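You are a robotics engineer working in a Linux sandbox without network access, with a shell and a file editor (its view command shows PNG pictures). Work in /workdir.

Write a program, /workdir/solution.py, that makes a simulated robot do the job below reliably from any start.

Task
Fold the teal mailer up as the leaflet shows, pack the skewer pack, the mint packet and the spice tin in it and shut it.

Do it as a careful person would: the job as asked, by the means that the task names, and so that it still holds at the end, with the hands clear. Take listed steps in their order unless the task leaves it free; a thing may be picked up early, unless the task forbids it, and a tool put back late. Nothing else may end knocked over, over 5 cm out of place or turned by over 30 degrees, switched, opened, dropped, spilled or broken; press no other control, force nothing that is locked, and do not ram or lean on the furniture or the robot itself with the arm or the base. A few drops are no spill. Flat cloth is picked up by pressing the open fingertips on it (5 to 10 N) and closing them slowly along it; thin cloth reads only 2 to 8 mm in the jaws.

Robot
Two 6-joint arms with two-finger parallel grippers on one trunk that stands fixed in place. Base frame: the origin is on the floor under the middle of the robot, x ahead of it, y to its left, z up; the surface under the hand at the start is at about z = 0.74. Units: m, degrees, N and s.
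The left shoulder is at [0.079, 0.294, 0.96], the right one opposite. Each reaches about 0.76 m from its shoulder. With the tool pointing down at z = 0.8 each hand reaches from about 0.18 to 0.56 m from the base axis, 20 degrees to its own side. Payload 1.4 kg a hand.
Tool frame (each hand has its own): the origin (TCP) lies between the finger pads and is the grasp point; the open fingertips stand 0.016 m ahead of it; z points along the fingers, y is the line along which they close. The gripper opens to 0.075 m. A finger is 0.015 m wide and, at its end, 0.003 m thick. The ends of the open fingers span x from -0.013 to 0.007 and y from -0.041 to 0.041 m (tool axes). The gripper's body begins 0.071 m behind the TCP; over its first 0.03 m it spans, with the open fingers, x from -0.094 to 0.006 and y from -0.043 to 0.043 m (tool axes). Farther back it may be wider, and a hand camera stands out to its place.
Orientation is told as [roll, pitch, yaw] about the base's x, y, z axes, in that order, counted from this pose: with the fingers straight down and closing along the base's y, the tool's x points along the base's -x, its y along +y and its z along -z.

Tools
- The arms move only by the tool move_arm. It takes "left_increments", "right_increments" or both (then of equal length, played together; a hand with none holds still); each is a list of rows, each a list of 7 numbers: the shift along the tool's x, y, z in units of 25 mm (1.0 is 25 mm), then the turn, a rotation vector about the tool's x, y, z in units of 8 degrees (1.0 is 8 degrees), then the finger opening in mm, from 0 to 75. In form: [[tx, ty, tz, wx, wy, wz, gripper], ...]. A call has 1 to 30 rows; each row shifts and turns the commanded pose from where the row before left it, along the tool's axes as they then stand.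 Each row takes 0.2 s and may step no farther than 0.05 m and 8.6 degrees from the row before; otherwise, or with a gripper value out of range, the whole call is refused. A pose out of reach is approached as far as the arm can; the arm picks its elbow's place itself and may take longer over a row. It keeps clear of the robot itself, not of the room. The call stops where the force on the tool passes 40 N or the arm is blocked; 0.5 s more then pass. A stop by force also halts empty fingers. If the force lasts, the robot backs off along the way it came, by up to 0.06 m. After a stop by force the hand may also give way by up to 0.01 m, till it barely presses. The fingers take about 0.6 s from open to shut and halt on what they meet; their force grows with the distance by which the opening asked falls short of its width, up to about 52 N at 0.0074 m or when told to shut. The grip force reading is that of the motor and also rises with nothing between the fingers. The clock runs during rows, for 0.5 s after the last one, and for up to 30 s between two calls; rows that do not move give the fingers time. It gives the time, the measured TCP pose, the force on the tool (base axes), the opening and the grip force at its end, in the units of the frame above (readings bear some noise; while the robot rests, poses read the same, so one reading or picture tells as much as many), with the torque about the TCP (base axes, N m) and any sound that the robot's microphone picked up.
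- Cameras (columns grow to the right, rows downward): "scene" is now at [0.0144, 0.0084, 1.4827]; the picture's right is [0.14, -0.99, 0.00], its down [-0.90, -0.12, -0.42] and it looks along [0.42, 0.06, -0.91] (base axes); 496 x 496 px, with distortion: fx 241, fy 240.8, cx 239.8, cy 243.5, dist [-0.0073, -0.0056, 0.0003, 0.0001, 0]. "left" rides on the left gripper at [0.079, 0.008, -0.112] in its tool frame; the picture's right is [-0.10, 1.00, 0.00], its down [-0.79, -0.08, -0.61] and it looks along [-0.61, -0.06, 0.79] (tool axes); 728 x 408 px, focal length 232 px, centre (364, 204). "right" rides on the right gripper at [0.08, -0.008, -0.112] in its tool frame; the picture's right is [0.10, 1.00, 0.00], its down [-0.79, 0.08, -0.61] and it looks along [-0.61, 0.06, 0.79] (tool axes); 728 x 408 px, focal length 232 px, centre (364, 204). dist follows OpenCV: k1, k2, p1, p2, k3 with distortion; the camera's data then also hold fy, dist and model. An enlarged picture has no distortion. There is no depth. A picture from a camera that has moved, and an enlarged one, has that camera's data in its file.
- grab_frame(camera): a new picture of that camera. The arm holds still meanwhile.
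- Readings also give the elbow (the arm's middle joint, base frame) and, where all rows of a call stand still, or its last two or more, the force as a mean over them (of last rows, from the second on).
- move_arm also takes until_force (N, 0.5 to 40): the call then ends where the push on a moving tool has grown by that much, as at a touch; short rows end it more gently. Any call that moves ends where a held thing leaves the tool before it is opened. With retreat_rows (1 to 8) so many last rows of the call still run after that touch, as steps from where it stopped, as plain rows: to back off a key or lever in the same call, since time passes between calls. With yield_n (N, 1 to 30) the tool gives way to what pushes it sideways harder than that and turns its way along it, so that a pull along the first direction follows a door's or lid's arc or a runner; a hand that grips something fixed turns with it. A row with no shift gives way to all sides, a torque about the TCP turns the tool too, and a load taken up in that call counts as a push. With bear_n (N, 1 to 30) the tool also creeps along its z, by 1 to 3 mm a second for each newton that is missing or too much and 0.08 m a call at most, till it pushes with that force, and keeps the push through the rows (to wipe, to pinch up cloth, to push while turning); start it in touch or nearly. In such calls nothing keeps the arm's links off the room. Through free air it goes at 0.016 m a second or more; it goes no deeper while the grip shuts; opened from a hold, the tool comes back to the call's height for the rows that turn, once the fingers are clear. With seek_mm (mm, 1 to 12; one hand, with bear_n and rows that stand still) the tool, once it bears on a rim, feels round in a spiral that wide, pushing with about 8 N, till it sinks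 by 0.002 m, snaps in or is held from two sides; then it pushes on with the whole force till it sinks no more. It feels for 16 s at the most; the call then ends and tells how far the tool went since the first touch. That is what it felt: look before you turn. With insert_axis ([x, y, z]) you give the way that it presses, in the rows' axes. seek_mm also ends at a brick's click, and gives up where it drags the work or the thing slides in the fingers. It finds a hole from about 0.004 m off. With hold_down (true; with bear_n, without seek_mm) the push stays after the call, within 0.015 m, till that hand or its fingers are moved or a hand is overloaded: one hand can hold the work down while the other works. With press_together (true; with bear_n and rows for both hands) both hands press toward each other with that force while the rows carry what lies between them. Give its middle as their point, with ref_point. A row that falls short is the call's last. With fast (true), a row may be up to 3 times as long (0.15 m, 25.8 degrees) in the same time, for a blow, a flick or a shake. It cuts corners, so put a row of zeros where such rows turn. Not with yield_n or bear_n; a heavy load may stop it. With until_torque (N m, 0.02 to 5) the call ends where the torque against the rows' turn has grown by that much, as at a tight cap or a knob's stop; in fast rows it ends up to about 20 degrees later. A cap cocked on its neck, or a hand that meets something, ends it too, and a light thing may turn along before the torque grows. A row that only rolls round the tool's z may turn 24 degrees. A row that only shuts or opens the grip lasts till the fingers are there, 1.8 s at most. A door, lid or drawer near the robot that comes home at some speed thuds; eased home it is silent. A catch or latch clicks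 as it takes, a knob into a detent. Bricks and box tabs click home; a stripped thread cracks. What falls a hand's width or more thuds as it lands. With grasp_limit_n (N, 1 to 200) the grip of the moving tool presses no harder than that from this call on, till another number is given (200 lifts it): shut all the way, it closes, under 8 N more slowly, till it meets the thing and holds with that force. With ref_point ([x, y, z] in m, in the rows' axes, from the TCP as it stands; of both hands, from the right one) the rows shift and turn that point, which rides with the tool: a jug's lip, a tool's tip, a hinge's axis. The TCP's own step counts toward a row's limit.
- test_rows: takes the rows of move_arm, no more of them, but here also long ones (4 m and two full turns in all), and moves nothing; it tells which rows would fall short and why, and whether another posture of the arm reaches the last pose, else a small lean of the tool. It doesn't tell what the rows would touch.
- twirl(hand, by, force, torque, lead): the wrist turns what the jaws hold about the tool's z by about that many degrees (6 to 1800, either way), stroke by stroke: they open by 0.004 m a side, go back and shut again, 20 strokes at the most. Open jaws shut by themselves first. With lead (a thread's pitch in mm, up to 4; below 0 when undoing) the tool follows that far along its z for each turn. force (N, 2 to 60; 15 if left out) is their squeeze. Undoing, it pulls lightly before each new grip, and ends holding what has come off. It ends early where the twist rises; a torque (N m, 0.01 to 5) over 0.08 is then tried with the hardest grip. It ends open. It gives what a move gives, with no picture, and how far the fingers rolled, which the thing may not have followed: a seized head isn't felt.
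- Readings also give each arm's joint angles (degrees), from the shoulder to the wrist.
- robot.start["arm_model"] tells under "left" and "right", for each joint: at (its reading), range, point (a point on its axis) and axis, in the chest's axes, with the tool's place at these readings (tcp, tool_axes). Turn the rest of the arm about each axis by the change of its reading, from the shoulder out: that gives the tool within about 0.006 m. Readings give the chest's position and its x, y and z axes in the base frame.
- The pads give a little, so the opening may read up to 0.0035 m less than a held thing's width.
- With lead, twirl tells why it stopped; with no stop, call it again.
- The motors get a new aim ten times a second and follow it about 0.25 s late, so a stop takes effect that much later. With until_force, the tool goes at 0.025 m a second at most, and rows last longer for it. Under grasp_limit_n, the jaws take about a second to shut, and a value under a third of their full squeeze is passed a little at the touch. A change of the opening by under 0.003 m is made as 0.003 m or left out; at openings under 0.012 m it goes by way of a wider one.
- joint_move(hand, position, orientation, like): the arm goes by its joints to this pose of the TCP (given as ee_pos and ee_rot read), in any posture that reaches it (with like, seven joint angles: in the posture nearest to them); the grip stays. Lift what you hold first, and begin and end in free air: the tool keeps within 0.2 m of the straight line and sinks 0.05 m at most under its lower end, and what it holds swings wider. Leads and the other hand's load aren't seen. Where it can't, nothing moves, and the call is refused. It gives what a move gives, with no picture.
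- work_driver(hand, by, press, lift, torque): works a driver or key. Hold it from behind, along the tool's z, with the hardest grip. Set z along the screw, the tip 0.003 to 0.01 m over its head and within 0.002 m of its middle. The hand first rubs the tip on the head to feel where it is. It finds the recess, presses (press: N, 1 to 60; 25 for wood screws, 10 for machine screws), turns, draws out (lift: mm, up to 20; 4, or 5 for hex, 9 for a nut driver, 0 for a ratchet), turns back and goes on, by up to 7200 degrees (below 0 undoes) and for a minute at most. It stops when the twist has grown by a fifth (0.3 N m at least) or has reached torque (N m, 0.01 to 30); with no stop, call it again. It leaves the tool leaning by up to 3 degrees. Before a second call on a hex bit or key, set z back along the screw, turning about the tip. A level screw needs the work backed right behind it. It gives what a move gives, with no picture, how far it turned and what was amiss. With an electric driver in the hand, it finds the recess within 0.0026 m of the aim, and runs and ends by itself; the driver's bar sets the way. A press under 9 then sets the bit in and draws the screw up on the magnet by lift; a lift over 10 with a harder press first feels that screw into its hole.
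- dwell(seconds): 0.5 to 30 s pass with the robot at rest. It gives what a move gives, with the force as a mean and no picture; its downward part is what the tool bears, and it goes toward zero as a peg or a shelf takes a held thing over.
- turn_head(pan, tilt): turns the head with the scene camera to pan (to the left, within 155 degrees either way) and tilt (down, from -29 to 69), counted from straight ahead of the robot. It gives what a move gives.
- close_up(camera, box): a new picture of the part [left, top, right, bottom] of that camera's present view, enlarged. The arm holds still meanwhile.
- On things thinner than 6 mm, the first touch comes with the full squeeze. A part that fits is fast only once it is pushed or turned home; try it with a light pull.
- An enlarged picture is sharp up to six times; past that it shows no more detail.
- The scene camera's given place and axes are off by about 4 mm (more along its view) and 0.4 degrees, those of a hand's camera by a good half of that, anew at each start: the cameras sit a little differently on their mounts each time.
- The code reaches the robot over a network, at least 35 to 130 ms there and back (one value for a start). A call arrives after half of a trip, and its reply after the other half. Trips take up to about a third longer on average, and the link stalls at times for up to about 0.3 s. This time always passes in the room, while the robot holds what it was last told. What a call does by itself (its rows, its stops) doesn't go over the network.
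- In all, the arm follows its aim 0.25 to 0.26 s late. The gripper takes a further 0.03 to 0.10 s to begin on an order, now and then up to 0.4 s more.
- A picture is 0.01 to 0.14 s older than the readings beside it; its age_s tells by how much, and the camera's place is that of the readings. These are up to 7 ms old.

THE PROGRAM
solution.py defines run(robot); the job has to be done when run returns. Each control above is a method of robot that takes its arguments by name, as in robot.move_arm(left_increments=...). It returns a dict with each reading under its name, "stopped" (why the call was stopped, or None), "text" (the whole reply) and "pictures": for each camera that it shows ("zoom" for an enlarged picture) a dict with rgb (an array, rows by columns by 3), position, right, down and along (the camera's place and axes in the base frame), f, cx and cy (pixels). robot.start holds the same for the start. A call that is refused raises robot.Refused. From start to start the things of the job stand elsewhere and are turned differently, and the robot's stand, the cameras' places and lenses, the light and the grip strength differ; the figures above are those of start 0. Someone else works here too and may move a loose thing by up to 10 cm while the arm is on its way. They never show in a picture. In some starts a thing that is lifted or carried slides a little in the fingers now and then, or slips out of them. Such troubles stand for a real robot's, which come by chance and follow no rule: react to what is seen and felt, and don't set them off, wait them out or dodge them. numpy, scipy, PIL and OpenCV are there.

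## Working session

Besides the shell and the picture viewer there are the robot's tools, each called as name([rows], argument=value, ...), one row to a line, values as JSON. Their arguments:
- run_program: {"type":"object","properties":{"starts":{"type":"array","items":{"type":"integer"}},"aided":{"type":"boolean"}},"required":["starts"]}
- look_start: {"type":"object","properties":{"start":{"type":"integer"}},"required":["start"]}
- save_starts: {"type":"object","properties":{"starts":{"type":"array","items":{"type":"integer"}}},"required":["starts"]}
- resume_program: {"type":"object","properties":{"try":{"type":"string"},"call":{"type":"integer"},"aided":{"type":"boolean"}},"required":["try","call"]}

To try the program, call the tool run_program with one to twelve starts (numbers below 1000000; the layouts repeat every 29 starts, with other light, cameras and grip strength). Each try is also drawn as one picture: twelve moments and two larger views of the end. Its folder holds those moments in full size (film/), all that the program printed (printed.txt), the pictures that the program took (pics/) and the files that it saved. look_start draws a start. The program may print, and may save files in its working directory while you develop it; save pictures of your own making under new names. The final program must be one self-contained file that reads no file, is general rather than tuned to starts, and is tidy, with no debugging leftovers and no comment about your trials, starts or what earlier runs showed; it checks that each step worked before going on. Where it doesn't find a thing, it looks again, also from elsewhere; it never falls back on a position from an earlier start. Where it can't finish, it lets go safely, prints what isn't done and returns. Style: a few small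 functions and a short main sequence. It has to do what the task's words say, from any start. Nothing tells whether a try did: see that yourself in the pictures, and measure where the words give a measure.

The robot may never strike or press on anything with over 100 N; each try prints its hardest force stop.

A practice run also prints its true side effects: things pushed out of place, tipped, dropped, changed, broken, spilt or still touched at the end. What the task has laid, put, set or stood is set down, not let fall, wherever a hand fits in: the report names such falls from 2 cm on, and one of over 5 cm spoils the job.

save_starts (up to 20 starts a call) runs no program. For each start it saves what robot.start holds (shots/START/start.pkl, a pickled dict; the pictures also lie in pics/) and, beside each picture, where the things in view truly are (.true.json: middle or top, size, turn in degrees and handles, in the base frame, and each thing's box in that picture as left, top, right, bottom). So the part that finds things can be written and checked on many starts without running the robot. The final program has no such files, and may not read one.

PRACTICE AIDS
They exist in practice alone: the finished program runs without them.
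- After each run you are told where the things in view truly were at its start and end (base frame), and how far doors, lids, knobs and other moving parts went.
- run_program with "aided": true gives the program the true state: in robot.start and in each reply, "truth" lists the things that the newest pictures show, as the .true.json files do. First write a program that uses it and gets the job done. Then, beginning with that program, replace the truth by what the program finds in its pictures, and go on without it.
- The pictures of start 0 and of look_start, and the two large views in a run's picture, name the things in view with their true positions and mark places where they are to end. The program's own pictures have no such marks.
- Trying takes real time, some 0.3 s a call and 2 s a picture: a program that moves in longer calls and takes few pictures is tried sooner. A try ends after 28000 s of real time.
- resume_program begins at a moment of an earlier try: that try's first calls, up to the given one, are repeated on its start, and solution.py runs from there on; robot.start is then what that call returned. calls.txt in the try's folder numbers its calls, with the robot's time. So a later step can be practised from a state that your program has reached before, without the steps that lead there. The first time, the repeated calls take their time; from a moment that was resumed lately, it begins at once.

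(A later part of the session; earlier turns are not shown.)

```bash
cd /workdir && cat src/7_fold.py
```

```text
# ---------------------------------------------------------------- folding
# The card springs back by about a third, so each crease is bent well past its angle and held for a while.

PRY_AT = -70


def pin(job, arm, point, lean, back=70, over=35):
    """Pin the card to the table with the shut fingertips."""
    pose = job.box.hand((*point, 5), lean)
    arm.go(shifted(drawn_back(pose, back), over * UP), width=0)
    arm.press(pose, 16)


def look_again(job):
    """See that the mailer has stayed where it was while a hand came to pin it."""
    before = job.box.place
    expect(np.linalg.norm(job.look().place - before) < 20, 'the mailer has moved')
    return job.box


def over_wall(job, arm):
    arm.go(job.box.hand((-10, 110 * arm.side, 135), sided(arm.side, -60, 30, 33)), width=0)


def unpin(job, arm):
    arm.ease()
    arm.go(shifted(drawn_back(arm.goal, 70), 35 * UP))
    over_wall(job, arm)


def raise_front_edge(job):
    """Pry the front half up by its edge while the back wall is held down; it stays a little raised."""
    (left, right), box, pad = job.arms, job.box, finger(15)

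    def outside(u, height):
        return box.hand((u, PRY_AT, height), (0, 8, -90), pad)

    def edge(angle, tilt, deep, inward, up):
        pose = box.hand((61.5 - 193 * cos(angle), PRY_AT, floor + 193 * sin(angle)), (0, tilt, -90), pad - deep * UP)
        return pose, 30, box.way([inward * cos(angle) + up * sin(angle), inward / 8, up * cos(angle) - inward * sin(angle)])

    right.go(outside(-146, 60), width=30)
    right.press(outside(-141, 2), 3)
    floor, down = max(box.local(carry(right.pose, pad))[2], -4), left.push
    right.go(edge(0, 8, 0, 0, 0)[0], push=box.way([2, 0, -2]), step=3)
    job.play({right: right.stay(edge(0, 8, 0, 9, -2)[2]), left: left.stay(down - box.way([2.5, 0, 0]))})
    right.follow([(0, 8, 0, 9, -1), (1.5, 8, 0, 9, 1.5), (4, 10, 0, 9, 2), (15, 22, 1, 9, 2), (30, 30, 4, 8, 2), (48, 30, 8, 6, 2)],
                 edge, [1, 2, 2, 9, 1.2], burst=10)
    job.wait(6)
    left.play(left.stay(down))
    right.follow([(48, 30, 8, 3, 0), (14, 20, 8, 0, 0)], edge, [4, 4, 2, 9, 1.2])
    right.go(shifted(right.goal, box.way([-20, 0, 0])), shifted(right.goal, box.way([-20, -20, 30])), step=25)
    expect(job.guess({'base': 5, 'back': 5}, [(10, 10)]).angles['base'] > 6, 'the front edge has not risen')


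def fold_front_wall(job):
    left, right = job.arms
    get_ready(job, flat=True)
    job.box = job.box.bent({'base': max(job.box.angles['base'], job.box.angles['back'])})
    pin(job, left, (108, 0), (-80, 44, -40))
    if look_again(job).point((-131.5, 0, 0), 'front')[2] < TABLE + 22:
        raise_front_edge(job)
    box = job.box

    def grip(angle, down):
        return box.bent({'base': 0, 'back': 0, 'front': angle}).pinching('front', (-107, -50), 47), 0, -down * UP

    pinch, (u, _, height) = grip(62, 0)[0], box.local(box.point((-131.5, 0, 0), 'front'))
    low = np.clip(height - 26, 9, 45)

    def under(ahead, height):
        return tool(box.point((u + ahead, -50, height)), pinch[:3, 2], pinch[:3, 0], finger(-37.5 * np.sign(pinch[2, 1])))

    right.go(under(-12, low + 60), width=75)
    right.reach(under(-6, low + 11), step=15)
    right.go(under(0, low), under(16, low), step=4)
    route = right.route(pinch, step=5, turn=6)
    right.play([(joints, width, push) for (joints, _, push), width in zip(route, np.linspace(75, 0, len(route) + 1)[1:])])
    right.pinch('front wall', -3 * UP)
    left.ease()
    left.go(shifted(left.goal, box.way([0, 30, 60])), shifted(left.goal, box.way([-30, 200, 120])))
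    right.follow([(62, 3), (100, 6), (155, 6)], grip, 5, burst=6)
    job.wait(9)
    right.follow([(155, 6), (100, 4)], grip, 6)
    right.let_go()
    right.lift(70)


def check_front_wall(job):
    box = job.guess({'front': 22, 'base': 4, 'back': 4}, [(80, 12, 12), (35, 12, 12), (0, 12, 12), (0, 0, 0)])
    expect(box.angles['front'] > 72, 'the front wall does not stand')


def fold_back_wall(job):
    """Swing the lid over by its left wing, the back wall with it."""
    (left, right), wing = job.arms, ('wing', 1)
    get_ready(job, flat=True)
    left.go(job.box.hand((170, 230, 160), (-62, 60, -80)), width=40)
    job.box = job.box.bent({'base': 0})
    pin(job, right, (8, -18), (63, 22, -30), 0, 145)
    box = look_again(job)
    start = box.angles['back']

    def grip(back, lid, bend, heading, ahead=0, up=0):
        return box.bent({'back': back, 'lid': lid, wing: bend}).pinching(wing, (192, 120), heading), 0, box.way([ahead, 0, up])

    def under(ahead, v, up):
        axes = grip(start, 0, 30, -72)[0][:3, :3]
        point = box.point((61.5 + 130 * cos(start) + ahead, v, max(9, 130 * sin(start) - 16) + up))
        return tool(point, axes[:, 2], axes[:, 0], finger(-20 * np.sign(axes[2, 1])))

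    rising = [(13, 2, 30, -73, 0, 2), (35, 3, 27, -82, -1, 2), (60, 3, 26, -92, -1.5, 2), (80, 0, 18, -102, -2, 0)]
    first = (start + 2, *(np.interp(start + 2, np.array(rising)[:, 0], column) for column in np.array(rising).T[1:]))
    upright, over = (86, 0, 16, -102, -2, -9), (158, -14, 0, -100, 0, -10)
    if start < 22:
        left.reach(under(-10, 172, 20), step=20)
        left.go(under(-9, 165, 0), step=4)
        left.go(under(2, 122, 0), step=8)
    else:
        left.reach(drawn_back(grip(*first)[0], 70), drawn_back(grip(*first)[0], 10), step=15)
    left.go(grip(*first)[0], width=14, step=5)
    left.pinch('wing')
    left.follow([first, *(key for key in rising if key[0] > start + 10), upright], grip, [4, 4, 4, 4, 2, 3], burst=15)
    right.lift()
    right.go(box.hand((-20, -230, 150), (63, 35, -30)), box.hand((90, -220, 110), (80, 55, -30)))
    left.follow([upright, (110, 0, 12, -104, -4, -10), (135, -8, 4, -104, -3, -10), over], grip, 4, burst=4, gain=0.4)
    left.insist(6, gain=0.4, rows=4)
    left.follow([over, (120, -8, 8, -102, -1, -5), (98, -5, 16, -100, 0, -3)], grip, 6)
    left.let_go()


def check_back_wall(job):
    loose = {'back': 10, 'base': 3, 'lid': 4, ('wing', 1): 8, **both('back ear', 5)}
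    box = job.guess(loose, [(84, 0, 0, 12, -10, -10), *((back, 0, 0, 12, 0, 0) for back in (60, 38, 14)), (12, 12, 0, 0, 0, 0)])
    expect(box.angles['back'] > 72, 'the back wall does not stand')


def push_flap(job, arm, name, v, keys):
    """Fold an ear or a wing in by pushing on its outer face. Keys: its angle, the fingertip's u, the lean, the force."""
    box = job.box

    def aim(angle, u, heading, tilt, roll, force, gap, out=0):
        pose = box.bent({name: angle}).behind(name, (u, arm.side * (v + out)), sided(arm.side, heading, tilt, roll), gap)
        return pose, 0, force * box.bent({name: angle - 12}).way(UP, name)

    keys, upright = [(*keys[0][:5], 0, 24), *((*key, 0) for key in keys)], next(key for key in keys if key[0] == 90)
    arm.go(shifted(aim(*keys[0], 45)[0], 25 * UP), width=0)
    arm.reach(aim(*keys[0])[0])
    arm.follow(keys, aim, [8, 5, 6, 6, 6, 2, 8], burst=6)
    arm.insist()
    job.wait(6)
    arm.follow([keys[-1], (*keys[-2][:5], 0, 0), (*upright[:5], 0, 0), (75, *upright[1:5], 0, 20)], aim, [12, 8, 8, 8, 8, 2, 10])
    arm.go(shifted(arm.goal, box.way([0, 60 * arm.side, 20])), step=25)
    job.box = box.bent({name: 90})


# An ear is pushed low at first and upward, or its wall tips in and jams it on the base.
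EARS = {'back ear': [(-10, 80, -72, 52, -90, 1), (45, 91, -65, 52, -100, 1), (90, 93, -58, 52, -108, 1),
                     (130, 93, -46, 47, -120, 1), (163, 93, -40, 48, -120, 0)],
        'front ear': [(0, -75, -84, 52, -80, 1), (50, -91, -70, 55, -90, 1), (90, -93, -70, 55, -98, 1),
                      (130, -93, -78, 57, -100, 1), (163, -93, -85, 62, -90, 0)]}


def fold_ears(job, side):
    arm, holder = job.hands(side)
    get_ready(job)
    over_wall(job, holder)
    pin(job, holder, (12, -13 * side), sided(side, 60, 27, -33))
    job.box = look_again(job).bent({'front': 76, 'back': 74})
    for ear, keys in EARS.items():
        if job.box.angles[ear, side] < 80:
            push_flap(job, arm, (ear, side), 145, keys)
    unpin(job, holder)
    job.stand_by()


def check_ears(job, side):
    box = job.look({'front': 12, 'back': 12, **{(ear, side): 50 for ear in EARS}})
    expect(min(box.angles[ear, side] for ear in EARS) > 78, 'an ear has not stayed in')


def draw_walls_upright(job):
    """Press on each right ear and draw it inward, which pulls its wall along."""
    arm, box = job.right, job.box
    arm.go(box.hand((-30, -150, 110), (72, 57, 0)), width=0)
    for wall, end in (('front', -1), ('back', 1)):
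        def aim(angle, force):
            point = box.local(box.bent({wall: angle}).point((128.5 * end, -125, CARD / 2), (wall + ' ear', -1)))
            return box.hand(point, (62 - 10 * end, 60, -10), [6, 0, -3]), 0, box.way([-0.3 * force * end, 0, -force])

        start = aim(box.angles[wall], 0)[0]
        arm.go(shifted(start, 25 * UP), step=25)
        arm.press(start, 4, 12)
        arm.follow([(box.angles[wall], 5), (90, 5)], aim, 3)
        arm.lift(30)
    arm.go(box.hand((0, -170, 130), (65, 57, 0)))


def square_up(job):
    get_ready(job)
    draw_walls_upright(job)
    job.stand_by()


def check_square(job):
    box = job.guess({'front': 12, 'back': 12}, [(82, 82)])
    expect(min(box.angles['front'], box.angles['back']) > 77, 'the walls lean out')


def rolled(side, outer, over):
    """A side flap's angles, with the outer wall at `outer` and the inner wall `over` that."""
    top = min(0.82 * over, 90)
    return {('outer', side): outer, ('top', side): top, ('inner', side): over - top}


def raise_side_edge(job, arm, holder):
    """Pry a side flap's end up by its edge, so that it stays a little raised; tells whether the finger kept its hold."""
    box, side, down = job.box, arm.side, holder.push
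    inward, pad = box.way([0, -side, 0]), finger(20 * side)

    def edge(angle, force, up, out=0):
        point = (0, side * (176 + 73 * cos(angle) + out), floor + 73 * sin(angle))
        along, across = cos(0.85 * angle), sin(0.85 * angle)
        push = (force * along + up * across) * inward + (up * along - force * across) * UP
        return box.astride(side, point, 8 + angle / 8, angle ** 2 / 235, pad), 40, push

    floor = 2
    arm.go(shifted(edge(0, 0, 0, 13)[0], 88 * UP), width=40)
    arm.press(edge(0, 0, 0, 10)[0], 3)
    floor = box.local(carry(arm.pose, pad))[2]
    arm.go(edge(0, 0, 0)[0], push=2 * inward - 4 * UP, step=3)
    job.play({arm: arm.stay(8.5 * inward - 3 * UP), holder: holder.stay(down - 2.5 * inward)})
    arm.follow([(0, 8.5, -1), (4, 8.5, 1), (30, 8, 1), (68, 6, 1)], edge, [3.5, 9, 9], burst=4)
    job.wait(2)
    held = (carry(arm.pose, pad) - carry(arm.goal, pad)) @ inward < 10
    holder.play(holder.stay(down))
    arm.follow([(68, 3, 0), (35, 0, 0)], edge, 8)
    arm.go(shifted(arm.goal, -40 * inward), step=25)
    return held


# A side flap's two angles, the hand's tilt, the opening and the downward force. The force slides the fingers deep, and
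# the outward tilt lets the inner wall rise as its tabs ride over the base.
ROLL_UP = [(0, 25, 50, 0, 0), (20, 38, 57, 10, 0), (45, 42, 60, 50, 0), (70, 45, 60, 75, 0), (90, 55, 58, 75, 0), (90, 90, 37, 63, 0)]
ROLL_BACK = [(45, 112, 60, 75, 0), (70, 112, 42, 70, 0), (90, 112, 22, 52, 0)]
ROLL_IN = [(90, 135, 7, 42, 3), (90, 148, -5, 38, 5), (90, 160, -13, 32, 0), (90, 170, -13, 24, 0), (90, 180, -13, 18, 0)]


def roll_side(job, arm):
    """Roll a side flap up and over the ears between the open fingers."""
    box, side = job.box, arm.side

    def aim(outer, over, tilt, width, down):
        point = box.local(box.bent(rolled(side, outer, over)).point((18, 223 * side, 0), ('inner', side)))
        return box.astride(side, point, tilt, 38, finger(-side * width / 2)), width, -down * UP

    if box.angles['outer', side] > 80:
        keys, out = ROLL_IN[1:], 50 * UP
    else:
        keys = ROLL_BACK if box.angles['top', side] + box.angles['inner', side] > 85 else ROLL_UP
        keys, out = [key for key in keys if key[0] > box.angles['outer', side] - 15] + ROLL_IN, box.way([0, 40 * side, 0])
    start, width, _ = aim(*keys[0])
    start = shifted(start, (8 if keys[0][0] else -4) * UP)
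    arm.go(shifted(start, out + 25 * UP), width=width, step=25, turn=6)
    arm.reach(shifted(start, out))
    arm.go(start, step=10)
    arm.glide(keys, aim)


def seat(job, arm, tilt, height=16):
    """The pose with the fingers astride a rolled side wall and the palm on its top."""
    return job.box.astride(arm.side, (18, (90.5 - 0.36 * tilt) * arm.side, height), tilt, 38, finger(-9 * arm.side))


def squeeze_side(job, arm):
    """Squeeze a rolled side wall while no load holds its tabs on the base, which brings them over the slots."""
    arm.ease()
    arm.play(arm.route(seat(job, arm, -4, 20), step=4) + [(arm.solve(seat(job, arm, -4, 20), arm.aim), 6, NONE)] * 5)


def press_home(job, arm, tilt, width, force):
    """Bear on a rolled side wall with the palm. Tilted outward, the fingers keep its tabs over the slots."""
    route = arm.route(seat(job, arm, tilt), step=4, push=-6 * UP)
    rows = [(arm.width, 10), (arm.width, force), *[(width, force)] * 3]
    with suppress(Trouble):  # the sudden give can stop the arm
        arm.play(route + [(route[-1][0], opening, -n * UP) for opening, n in rows])


def pin_base(job, holder):
    over_wall(job, holder)
    pin(job, holder, (7, 34 * holder.side), sided(holder.side, -66, 35, 20))


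def lock_side(job, arm, holder):
    """Press a rolled side wall in various ways until both its tabs have clicked home, then level its top."""
    press_home(job, arm, -11, 18, 14)
    for number, press in enumerate([(-11, 15, 18), (-8, 15, 20), (-11, 14, 22), (-5, 14, 22), (-11, 16, 22)]):
        if job.clicks < 2:
            squeeze_side(job, arm)
            press_home(job, arm, *press)
        if job.clicks < 2 and holder is job.right and number in (0, 2):  # leaning walls lift the ears, which prop the top
            unpin(job, holder)
            draw_walls_upright(job)
            job.box = job.box.bent({'front': 88, 'back': 88})
            ...
    press_home(job, arm, 2, 18, 14)


def fold_side_wall(job, side):
    arm, holder = job.hands(side)
    get_ready(job)
    pin_base(job, holder)
    if look_again(job).corners(('inner', side))[:, 2].max() < TABLE + 18:
        expect(raise_side_edge(job, arm, holder), 'the finger has slipped off the side flap')
        job.box = job.box.bent(rolled(side, 1, 25))
    roll_side(job, arm)
    job.box = job.box.bent({**rolled(side, 90, 180), ('front ear', side): 90, ('back ear', side): 90})
    lock_side(job, arm, holder)
    arm.ease()
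    arm.grip(36)
    arm.go(shifted(arm.goal, 75 * UP), job.box.hand((-40, 215 * side, 140), sided(side, -60, 42, -75)), step=25)
    if holder.push.any():
        unpin(job, holder)
    job.stand_by()


def check_side_wall(job, side):
    states = [(90, 180), (50, 113), (50, 60), (50, 25), (25, 25), (1, 25), (0, 0)]
    box = job.guess({**dict.fromkeys(rolled(side, 0, 0), 10), 'front': 4, 'back': 4}, [rolled(side, *state).values() for state in states])
    expect(box.angles['outer', side] > 83 and box.angles['top', side] + box.angles['inner', side] > 160, 'a side wall does not stand')
    expect(job.clicks >= 2, 'the tabs of a side wall have not clicked home')
    job.clicks = 0
```

```bash
cd /workdir && cat src/2_arms.py src/5_job.py src/9_run.py
```

```text
# ---------------------------------------------------------------- arms

JOINTS = [0, 1, 3, 4, 5, 6]
FRICTION = np.radians([[0.32, 1.0, 0.65, 1.2, 0.9, 0.9], [-0.52, -1.2, -1.15, -1.0, -1.1, -1.2]])  # lag, either way
STIFFNESS = np.array([80e3, 80e3, 80e3, 10e3, 10e3, 10e3])  # N mm a radian
MARGIN = np.radians([[3], [-3]])
NEUTRAL = np.radians([0, 10, 90, 70, 90, 0])


class Arm:
    """One soft arm. It truly stands off its readings by `errors` (six joint angles and a shift). It is led by its
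    joints: the order runs ahead of the aim by the joints' friction and by the give that makes the wanted push.

    A route is a list of (joints, opening, push)."""

    def __init__(self, rig, name):
        self.rig, self.name, self.side = rig, name, 1 if name == 'left' else -1
        model, chest = rig.reply['arm_model'][name], 1000 * np.array(rig.reply['chest position'])
        self.zero, self.limits = np.radians(model['at'])[JOINTS], np.radians(model['range'])[JOINTS].T
        self.pivots = 1000 * np.array(model['point'])[JOINTS] + chest
        self.axes = np.array([axis / np.linalg.norm(axis) for axis in np.array(model['axis'])[JOINTS]])
        self.tool = frame(1000 * np.array(model['tcp']) + chest, turning(turn_of(np.array(model['tool_axes']).T)))
        self.errors, self.friction, self.width = np.zeros(9), FRICTION.copy(), self.opening
        self.mount, self.fetched = None, None  # the camera's pose on the hand; where the thing in the hand was taken
        self.reset(rig.reply)

    def reset(self, reply):
        axes = Rotation.from_euler('xyz', reply[self.name + '_ee_rot'], degrees=True).as_matrix() * [-1, 1, -1]
        self.order = frame(1000 * np.array(reply[self.name + '_ee_pos']), axes)
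        self.aim, self.sent, self.push = self.joints, self.joints, NONE
        self.drift, self.extra = np.zeros(6), np.zeros(6)

    @property
    def joints(self):
        return np.radians(self.rig.reply[self.name + '_joint angles'])[JOINTS]

    @property
    def opening(self):
        return 1000 * self.rig.reply[self.name + '_width']

    @property
    def pose(self):
        return self.truly(self.joints, self.errors)

    @property
    def goal(self):
        return self.truly(self.aim, self.errors)

    def off(self, joints):
        """How far the fingertips are from where these joints would put them."""
        return np.linalg.norm(carry(self.pose, TIP) - carry(self.truly(joints, self.errors), TIP))

    def truly(self, joints, errors):
        return shifted(self.forward(joints + errors[:6])[0], errors[6:])

    def forward(self, joints, point=NONE):
        """The tool's pose, and the Jacobian of one of its points."""
        link, axes, pivots = np.eye(4), [], []
        for axis, pivot, angle in zip(self.axes, self.pivots, joints - self.zero):
            axes.append(link[:3, :3] @ axis)
            pivots.append(carry(link, pivot))
            link = link @ hinged(pivot, axis * angle)
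        pose = link @ self.tool
        return pose, np.hstack([np.cross(axes, carry(pose, point) - pivots), axes]).T

    def solve(self, pose, joints, slack=25):
        """Joints that put the fingertips where `pose` has them, with the hand turned at most `slack` off it."""
        low, high = self.limits + MARGIN
        joints, weight = np.clip(joints, low, high), np.array([1, 1, 1, 10, 10, 10])
        for damping in np.r_[np.full(25, 0.1), np.geomspace(0.1, 3000, 35)]:
            now, jacobian = self.forward(joints + self.errors[:6], TIP)
            miss = np.r_[carry(pose, TIP) - carry(now, TIP) - self.errors[6:], turn_of(pose[:3, :3] @ now[:3, :3].T)]
            jacobian *= weight[:, None]
            for _ in range(2):
                step = np.linalg.solve(jacobian.T @ jacobian + damping * np.eye(6), jacobian.T @ (miss * weight))
                jacobian[:, ((joints <= low) & (step < 0)) | ((joints >= high) & (step > 0))] = 0
            if np.abs(step).max() < 1e-4:
                break
            joints = np.clip(joints + step * min(1, 0.2 / np.abs(step).max()), low, high)
        expect(np.linalg.norm(miss[:3]) < 1 and np.linalg.norm(miss[3:]) < np.radians(slack), 'a pose is out of reach')
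        return joints

    def rows(self, joints, width, push):
        """Take up a new aim; gives the pose to order for it."""
        self.drift = np.clip(self.drift + (joints - self.aim) / np.radians(0.05), -1, 1)
        self.aim, self.width, self.push = joints, width, push
        lead = np.where(self.drift > 0, self.friction[0], -self.friction[1]) * self.drift
        give = self.forward(joints)[1][:3].T @ push / STIFFNESS
        self.sent = np.clip(joints + lead + give + self.extra, *(self.limits + MARGIN / 4))
        return self.forward(self.sent)[0]

    def route(self, *poses, width=None, push=NONE, step=40, turn=8):
        last, joints, route = self.goal, self.aim, []
        self.extra = np.zeros(6)
        for pose in poses:
            for between in line(last, pose, step, turn):
                joints = self.solve(between, joints)
                route.append((joints, self.width if width is None else width, push))
            last = pose
        return route

    def swing(self, joints):
        """A route by the joints, for long ways through free air."""
        self.extra = np.zeros(6)
        count = int(np.abs(joints - self.aim).max() / 0.12) + 2
        return [(between, self.width, NONE) for between in np.linspace(self.aim, joints, count)[1:]]

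    def stay(self, push=None, width=None, rows=1):
        """A route that only changes the push or the opening."""
        return [(self.aim, self.width if width is None else width, self.push if push is None else push)] * rows

    def play(self, route):
        self.rig.play({self: route})

    def go(self, *poses, **how):
        self.play(self.route(*poses, **how))

    def reach(self, *poses, step=25, **how):
        """Go, and work off what friction leaves of the way."""
        before = self.joints
        self.go(*poses, step=step, turn=6, **how)
        for correction in range(7):
            short, moved, before = self.aim - self.joints, self.joints - before, self.joints
            for j in np.flatnonzero((np.abs(self.drift) == 1) & (np.maximum(moved * self.drift, short * self.drift) > 0.002)):
                way = int(self.drift[j] < 0)
                self.friction[way, j] = FRICTION[way, j] + np.clip(self.sent[j] - before[j] - FRICTION[way, j], -0.025, 0.025)
            shift, vector = step_between(self.pose, self.goal)
            if np.linalg.norm(shift) < 1.2 + 0.3 * correction and np.linalg.norm(vector) < 0.014 + 0.003 * correction:
                break
            self.drift = np.where(np.abs(short) > 0.0015, np.sign(short), self.drift)
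            self.play(self.stay())

    def lean_in(self, gain):
        self.extra = np.clip(self.extra + gain * (self.aim - self.joints), -0.1, 0.1)

    def insist(self, times=3, gain=0.9, rows=1):
        """Lean harder where a load keeps the hand from its aim."""
        for _ in range(times):
            self.lean_in(gain)
            self.play(self.stay(rows=rows))

    def press(self, pose, force, gap=14):
        """Come down gently on a pose, and bear on it."""
        self.reach(shifted(pose, gap * UP), step=20)
        self.play(self.route(pose, step=4) + [(self.solve(pose, self.aim), self.width, -n * UP) for n in (1, 2, 3, force)])

    def ease(self):
        self.extra = np.zeros(6)
        self.play(self.stay(self.push / 2) + self.stay(NONE))

    def lift(self, height=100):
        self.ease()
        self.go(shifted(self.goal, height * UP))

    def pinch(self, what, push=NONE):
        self.play(self.stay(push, 0, rows=4))
        expect(1 < self.opening < 6, f'the fingers missed the {what}')

    def grip(self, width, limit=200):
        self.width = width
        self.rig.move('move_arm', grasp_limit_n=limit, **{self.name + '_increments': [[0] * 6 + [width]] * 3})

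    def let_go(self, back=60, width=40):
        self.ease()
        self.play(self.stay(width=width, rows=2))
        self.go(drawn_back(self.goal, back), step=20)

    def follow(self, keys, aim, steps, burst=30, gain=0):
        """Move through key rows of numbers; aim(*row) gives (pose, opening, push) for any row between them."""
        route, joints, keys = [], self.aim, np.array(keys, float)
        for a, b in zip(keys, keys[1:]):
            for row in np.linspace(a, b, int((np.abs(b - a) / steps).max()) + 2)[1:]:
                pose, width, push = aim(*row)
                joints = self.solve(pose, joints)
                route.append((joints, width, push))
        self.extra = np.zeros(6)
        for i in range(0, len(route), burst):
            self.play(route[i:i + burst])
            self.lean_in(gain)

    def glide(self, keys, aim):
        """Follow the keys in six rows from each to the next."""
        for pair in zip(keys, keys[1:]):
            self.follow(pair, aim, np.abs(np.subtract(*pair)) / 5.5 + 1e-3)


class Rig:
    """Both arms, and the robot's latest reply."""

    def __init__(self, robot):
        self.robot, self.reply, self.clicks = robot, robot.start, 0
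        self.left, self.right = self.arms = Arm(self, 'left'), Arm(self, 'right')

    def hands(self, side):
        """The hand of that side, and the other one."""
        return self.arms[::side]

    def call(self, control, **arguments):
        try:
            reply = getattr(self.robot, control)(**arguments)
        except self.robot.Refused as refusal:
            raise Trouble(f'{control} was refused: {refusal}') from refusal
        self.clicks += str(reply.get('heard')).count('click')
        return reply

    def move(self, control, **arguments):
        self.reply = self.call(control, **arguments)
        return self.reply

    def wait(self, seconds):
        self.move('dwell', seconds=seconds)

    def play(self, routes, patience=3):
        """Play routes of one or both arms together. They go on after a stop that leaves them on their course."""
        rows, source = {arm: [] for arm in routes}, []
        for i in range(max(map(len, routes.values()))):
            orders = {arm: arm.rows(*route[min(i, len(route) - 1)]) for arm, route in routes.items()}
            count = max(len(line(arm.order, order, 48, 8.4)) for arm, order in orders.items())
            source += [i] * count
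            for arm, order in orders.items():
                for pose in line(arm.order, order, 48, 8.4, count):
                    shift, vector = step_between(arm.order, pose)
                    rows[arm].append([*(shift / 25).tolist(), *(np.degrees(vector) / 8).tolist(), min(float(arm.width), 75.0)])
                    arm.order = pose
        for first in range(0, len(source), 30):
            reply = self.move('move_arm', **{arm.name + '_increments': rows[arm][first:first + 30] for arm in rows})
            stop = reply['stopped'] or ', '.join(key for key in reply if 'reach' in key)
            if stop:
                self.relax(routes)
                row = re.search(r'row (\d+)', stop)
                done = source[min(first + (int(row[1]) if row else 30), len(source)) - 1]
                rest = {arm: route[done:] or route[-1:] for arm, route in routes.items()}
                jolted = 'force' in stop and all(arm.off(route[0][0]) < 25 for arm, route in rest.items())
                expect(patience and (jolted or 'left the tool' in stop), f'the arm stopped: {stop}')
                self.play(rest, patience - 1)
                return

    def relax(self, stopped):
        """Order both arms to where they are; one that only held something down then bears on it again."""
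        holding = {arm: arm.stay() for arm in self.arms if arm not in stopped and arm.push.any()}
        for arm in self.arms:
            reply = self.reply
            with suppress(Trouble):
                self.move('joint_move', hand=arm.name, position=reply[arm.name + '_ee_pos'],
                          orientation=reply[arm.name + '_ee_rot'], like=reply[arm.name + '_joint angles'])
            arm.reset(reply)
        if holding:
            self.play(holding)



# ---------------------------------------------------------------- looking

LOOKS = [((300, 170, 200), (-20, 5, 0)), ((420, 150, 140), (-60, 25, 30)), ((410, 150, 140), (-90, 15, 0)),
         ((450, 220, 140), (0, 35, 0)), ((500, 150, 140), (-45, 45, -60)), ((420, 190, 140), (-65, 50, -90)),
         ((340, 150, 140), (-85, 50, -60)), ((430, 240, 110), (-90, 8, -90)), ((320, 190, 160), (-20, 15, -70)),
         ((330, 200, 140), (-40, 10, 75)), ((540, 200, 150), (-30, 40, 0)), ((480, 130, 110), (-80, 44, -20))]


class Job(Rig):
    """The rig, and what it has last seen of the table, the mailer and the goods."""

    def __init__(self, robot):
        super().__init__(robot)
        self.box, self.goods, self.unpacked = None, {}, list(GOODS)
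        self.scene, self.eye, self.table, self.edge = None, None, None, None

    def picture(self, camera):
        return View(self.call('grab_frame', camera=camera)['pictures'][camera])

    def zoom(self, points, margin):
        """A close-up of the scene round some points, with a margin in pixels."""
        pixels = self.scene.pixels(np.reshape(points, (-1, 3)))
        window = np.clip([pixels.min(0) - margin, pixels.max(0) + margin], 0, self.scene.size).astype(int)
        view = View(self.call('close_up', camera='scene', box=window.ravel().tolist())['pictures']['zoom'])
        view.camera = view.camera @ self.eye
        return view

    def overview(self):
        return self.zoom([(x, y, TABLE) for x in (200, 800) for y in (-620, 620)], 0)

    def close_view(self):
        return self.zoom(np.vstack([self.box.corners(name) for name in PANELS]), 15)

    def look(self, loose=(), guesses=({},)):
        """Find the mailer anew. Panels may be `loose` by so many degrees about their angles in the best of the guesses."""
        loose = {**{name: 2 for name, angle in self.box.angles.items() if angle}, **dict(loose)}
        for attempt in range(4):
            view, before = self.overview() if attempt == 2 else self.close_view(), self.box
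            turns = range(-30, 31, 6) if attempt < 2 else range(0, 360, 6)
            self.box = max((find_mailer(view, before.bent(guess), loose, turns) for guess in guesses), key=partial(likeness, view))
            if np.linalg.norm(self.box.place[:2] - before.place[:2]) < 30 and share_seen(view, self.box) > 0.35:
                return self.box
        raise Trouble('the mailer is not to be made out')

    def guess(self, loose, states):
        """Look, trying rows of angles for the loose panels."""
        return self.look(loose, [dict(zip(loose, state)) for state in states])

    def stand_back(self):
        """Swing both arms out of the scene camera's sight."""
        self.play({arm: arm.swing(np.radians([-68, 5, 100, 75, 90, 0])) for arm in self.arms})

    def stand_by(self):
        """Both hands to their waiting places beside the mailer."""
        self.play({arm: arm.route(self.box.hand((-40, 215 * arm.side, 140), sided(arm.side, -60, 42, -75)), width=0) for arm in self.arms})

    def find(self, name):
        """Where one of the goods lies on the table: seen close, else in the whole scene, else by a hand's camera."""
        def views():
            if name in self.goods:
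                yield self.zoom([*self.goods[name][:2], TABLE], 50)
            yield self.overview()
            self.stand_back()
            yield self.overview()
            for arm in self.arms:
                arm.go(tool(np.array([330, 380 * arm.side, 960]), *leaning(0, 0, 0)))
                yield self.from_hand(arm)
                self.stand_back()

        table = cv2.dilate(np.uint8(self.table), np.ones((21, 21)))
        for view in views():
            for place in find_good(view, name):
                if (table & stencil([outline_of(name, place)])).any():
                    self.goods[name] = place
                    return place
        self.goods.pop(name, None)
        raise Trouble(f'the {name} is not to be found')

    def from_hand(self, arm):
        self.wait(0.5)
        view = self.picture(arm.name)
        view.camera = arm.pose @ arm.mount
        return view


def survey(job):
    """Find the flat blank and the table, and with the blank's known size the scene camera's true distance."""
    job.call('turn_head', pan=0, tilt=61)
    job.stand_back()
    job.scene, job.eye = job.picture('scene'), np.eye(4)
    job.box = find_mailer(job.overview(), Mailer([450, 0, 0]), {}, range(0, 360, 6))
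    job.look()
    view = job.close_view()
    given = view.camera

    def state(numbers):
        view.camera = given @ nudge([0, 0, numbers[3], 0, 0, 0])
        return job.box.moved(numbers[:3])

    numbers = align(view, state, [*job.box.place, 0], [5, 5, 1, 6], (3, 2, 2))[0]
    job.box, job.eye = state(numbers), np.linalg.inv(given) @ view.camera
    job.table, job.edge = table_top(job.overview(), job.box)


def calibrate_arms(job):
    """Look at the blank with both hands' cameras from many poses, to learn where the hands truly are."""
    box, shots = job.look(), {arm: [] for arm in job.arms}
    for (x, y, height), lean in LOOKS:
        job.play({arm: arm.route(tool(np.array([x, arm.side * y, TABLE + height]), *leaning(*sided(arm.side, *lean))), width=75)
                  for arm in job.arms})
        job.wait(1)
        for arm in job.arms:
            shots[arm].append((arm.joints, job.picture(arm.name)))
    job.stand_back()
    expect(np.abs(job.look().place - box.place).max() < 2, 'the blank has been moved')
    for arm in job.arms:
        calibrate(arm, box, shots[arm])


# ---------------------------------------------------------------- the job

def for_both_sides(what, act, check):
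    return [(what.format(word), partial(act, side=side), partial(check, side=side)) for word, side in (('left', 1), ('right', -1))]


STEPS = [('find the blank', survey, None),
         ('calibrate the arms', calibrate_arms, None),
         ('make room', make_room, None),
         ('fold the front wall', fold_front_wall, check_front_wall),
         ('fold the back wall', fold_back_wall, check_back_wall),
         ('centre the mailer', centre, None),
         *for_both_sides('fold the {} ears', fold_ears, check_ears),
         ('square the walls up', square_up, check_square),
         *for_both_sides('lock the {} wall', fold_side_wall, check_side_wall),
         *((f'pack the {name}', partial(pack, name=name), partial(check_packed, name=name)) for name in GOODS),
         ('fold the tuck flap', fold_tuck, check_tuck),
         *for_both_sides('fold the {} wing', fold_wing, check_wing),
         ('shut the lid', shut_lid, check_lid)]
TRIES = 5


def put_back(arm):
    """Set what a hand still carries down where it was taken."""
    pose, arm.fetched = arm.fetched, None
    if pose is not None and arm.opening > 20:
        arm.go(*(shifted(stage, (TABLE + 120 - stage[2, 3]) * UP) for stage in (arm.goal, pose)), step=25, turn=6)
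        arm.press(pose, 1)


def retreat(job):
    """Let go of whatever the hands touch and take them away, last the one that holds the mailer down."""
    for arm in sorted(job.arms, key=lambda arm: -arm.push[2] * (arm.width == 0)):
        with suppress(Trouble):
            put_back(arm)
        with suppress(Trouble):
            arm.ease()
            arm.grip(min(75, arm.opening + 14))
            arm.go(drawn_back(arm.goal, 40), step=20)
        with suppress(Trouble):
            arm.lift(70)
    with suppress(Trouble):
        job.stand_back()


def attempt(job, action):
    try:
        action(job)
        return True
    except Trouble as trouble:
        print(trouble)
        retreat(job)
        return False


def carry_out(job, act, check):
    """Try a step until it is done. Where it has a check, that alone tells, and what it sees guides the next try."""
    for _ in range(TRIES):
        acted = attempt(job, act)
        if attempt(job, check) if check else acted:
            return True
    return False


def run(robot):
    job = Job(robot)
    for number, (_, act, check) in enumerate(STEPS):
        if not carry_out(job, act, check):
            print('Not done:', ', '.join(step[0] for step in STEPS[number:]))
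            return
    print('The mailer is folded, packed and shut.')
```

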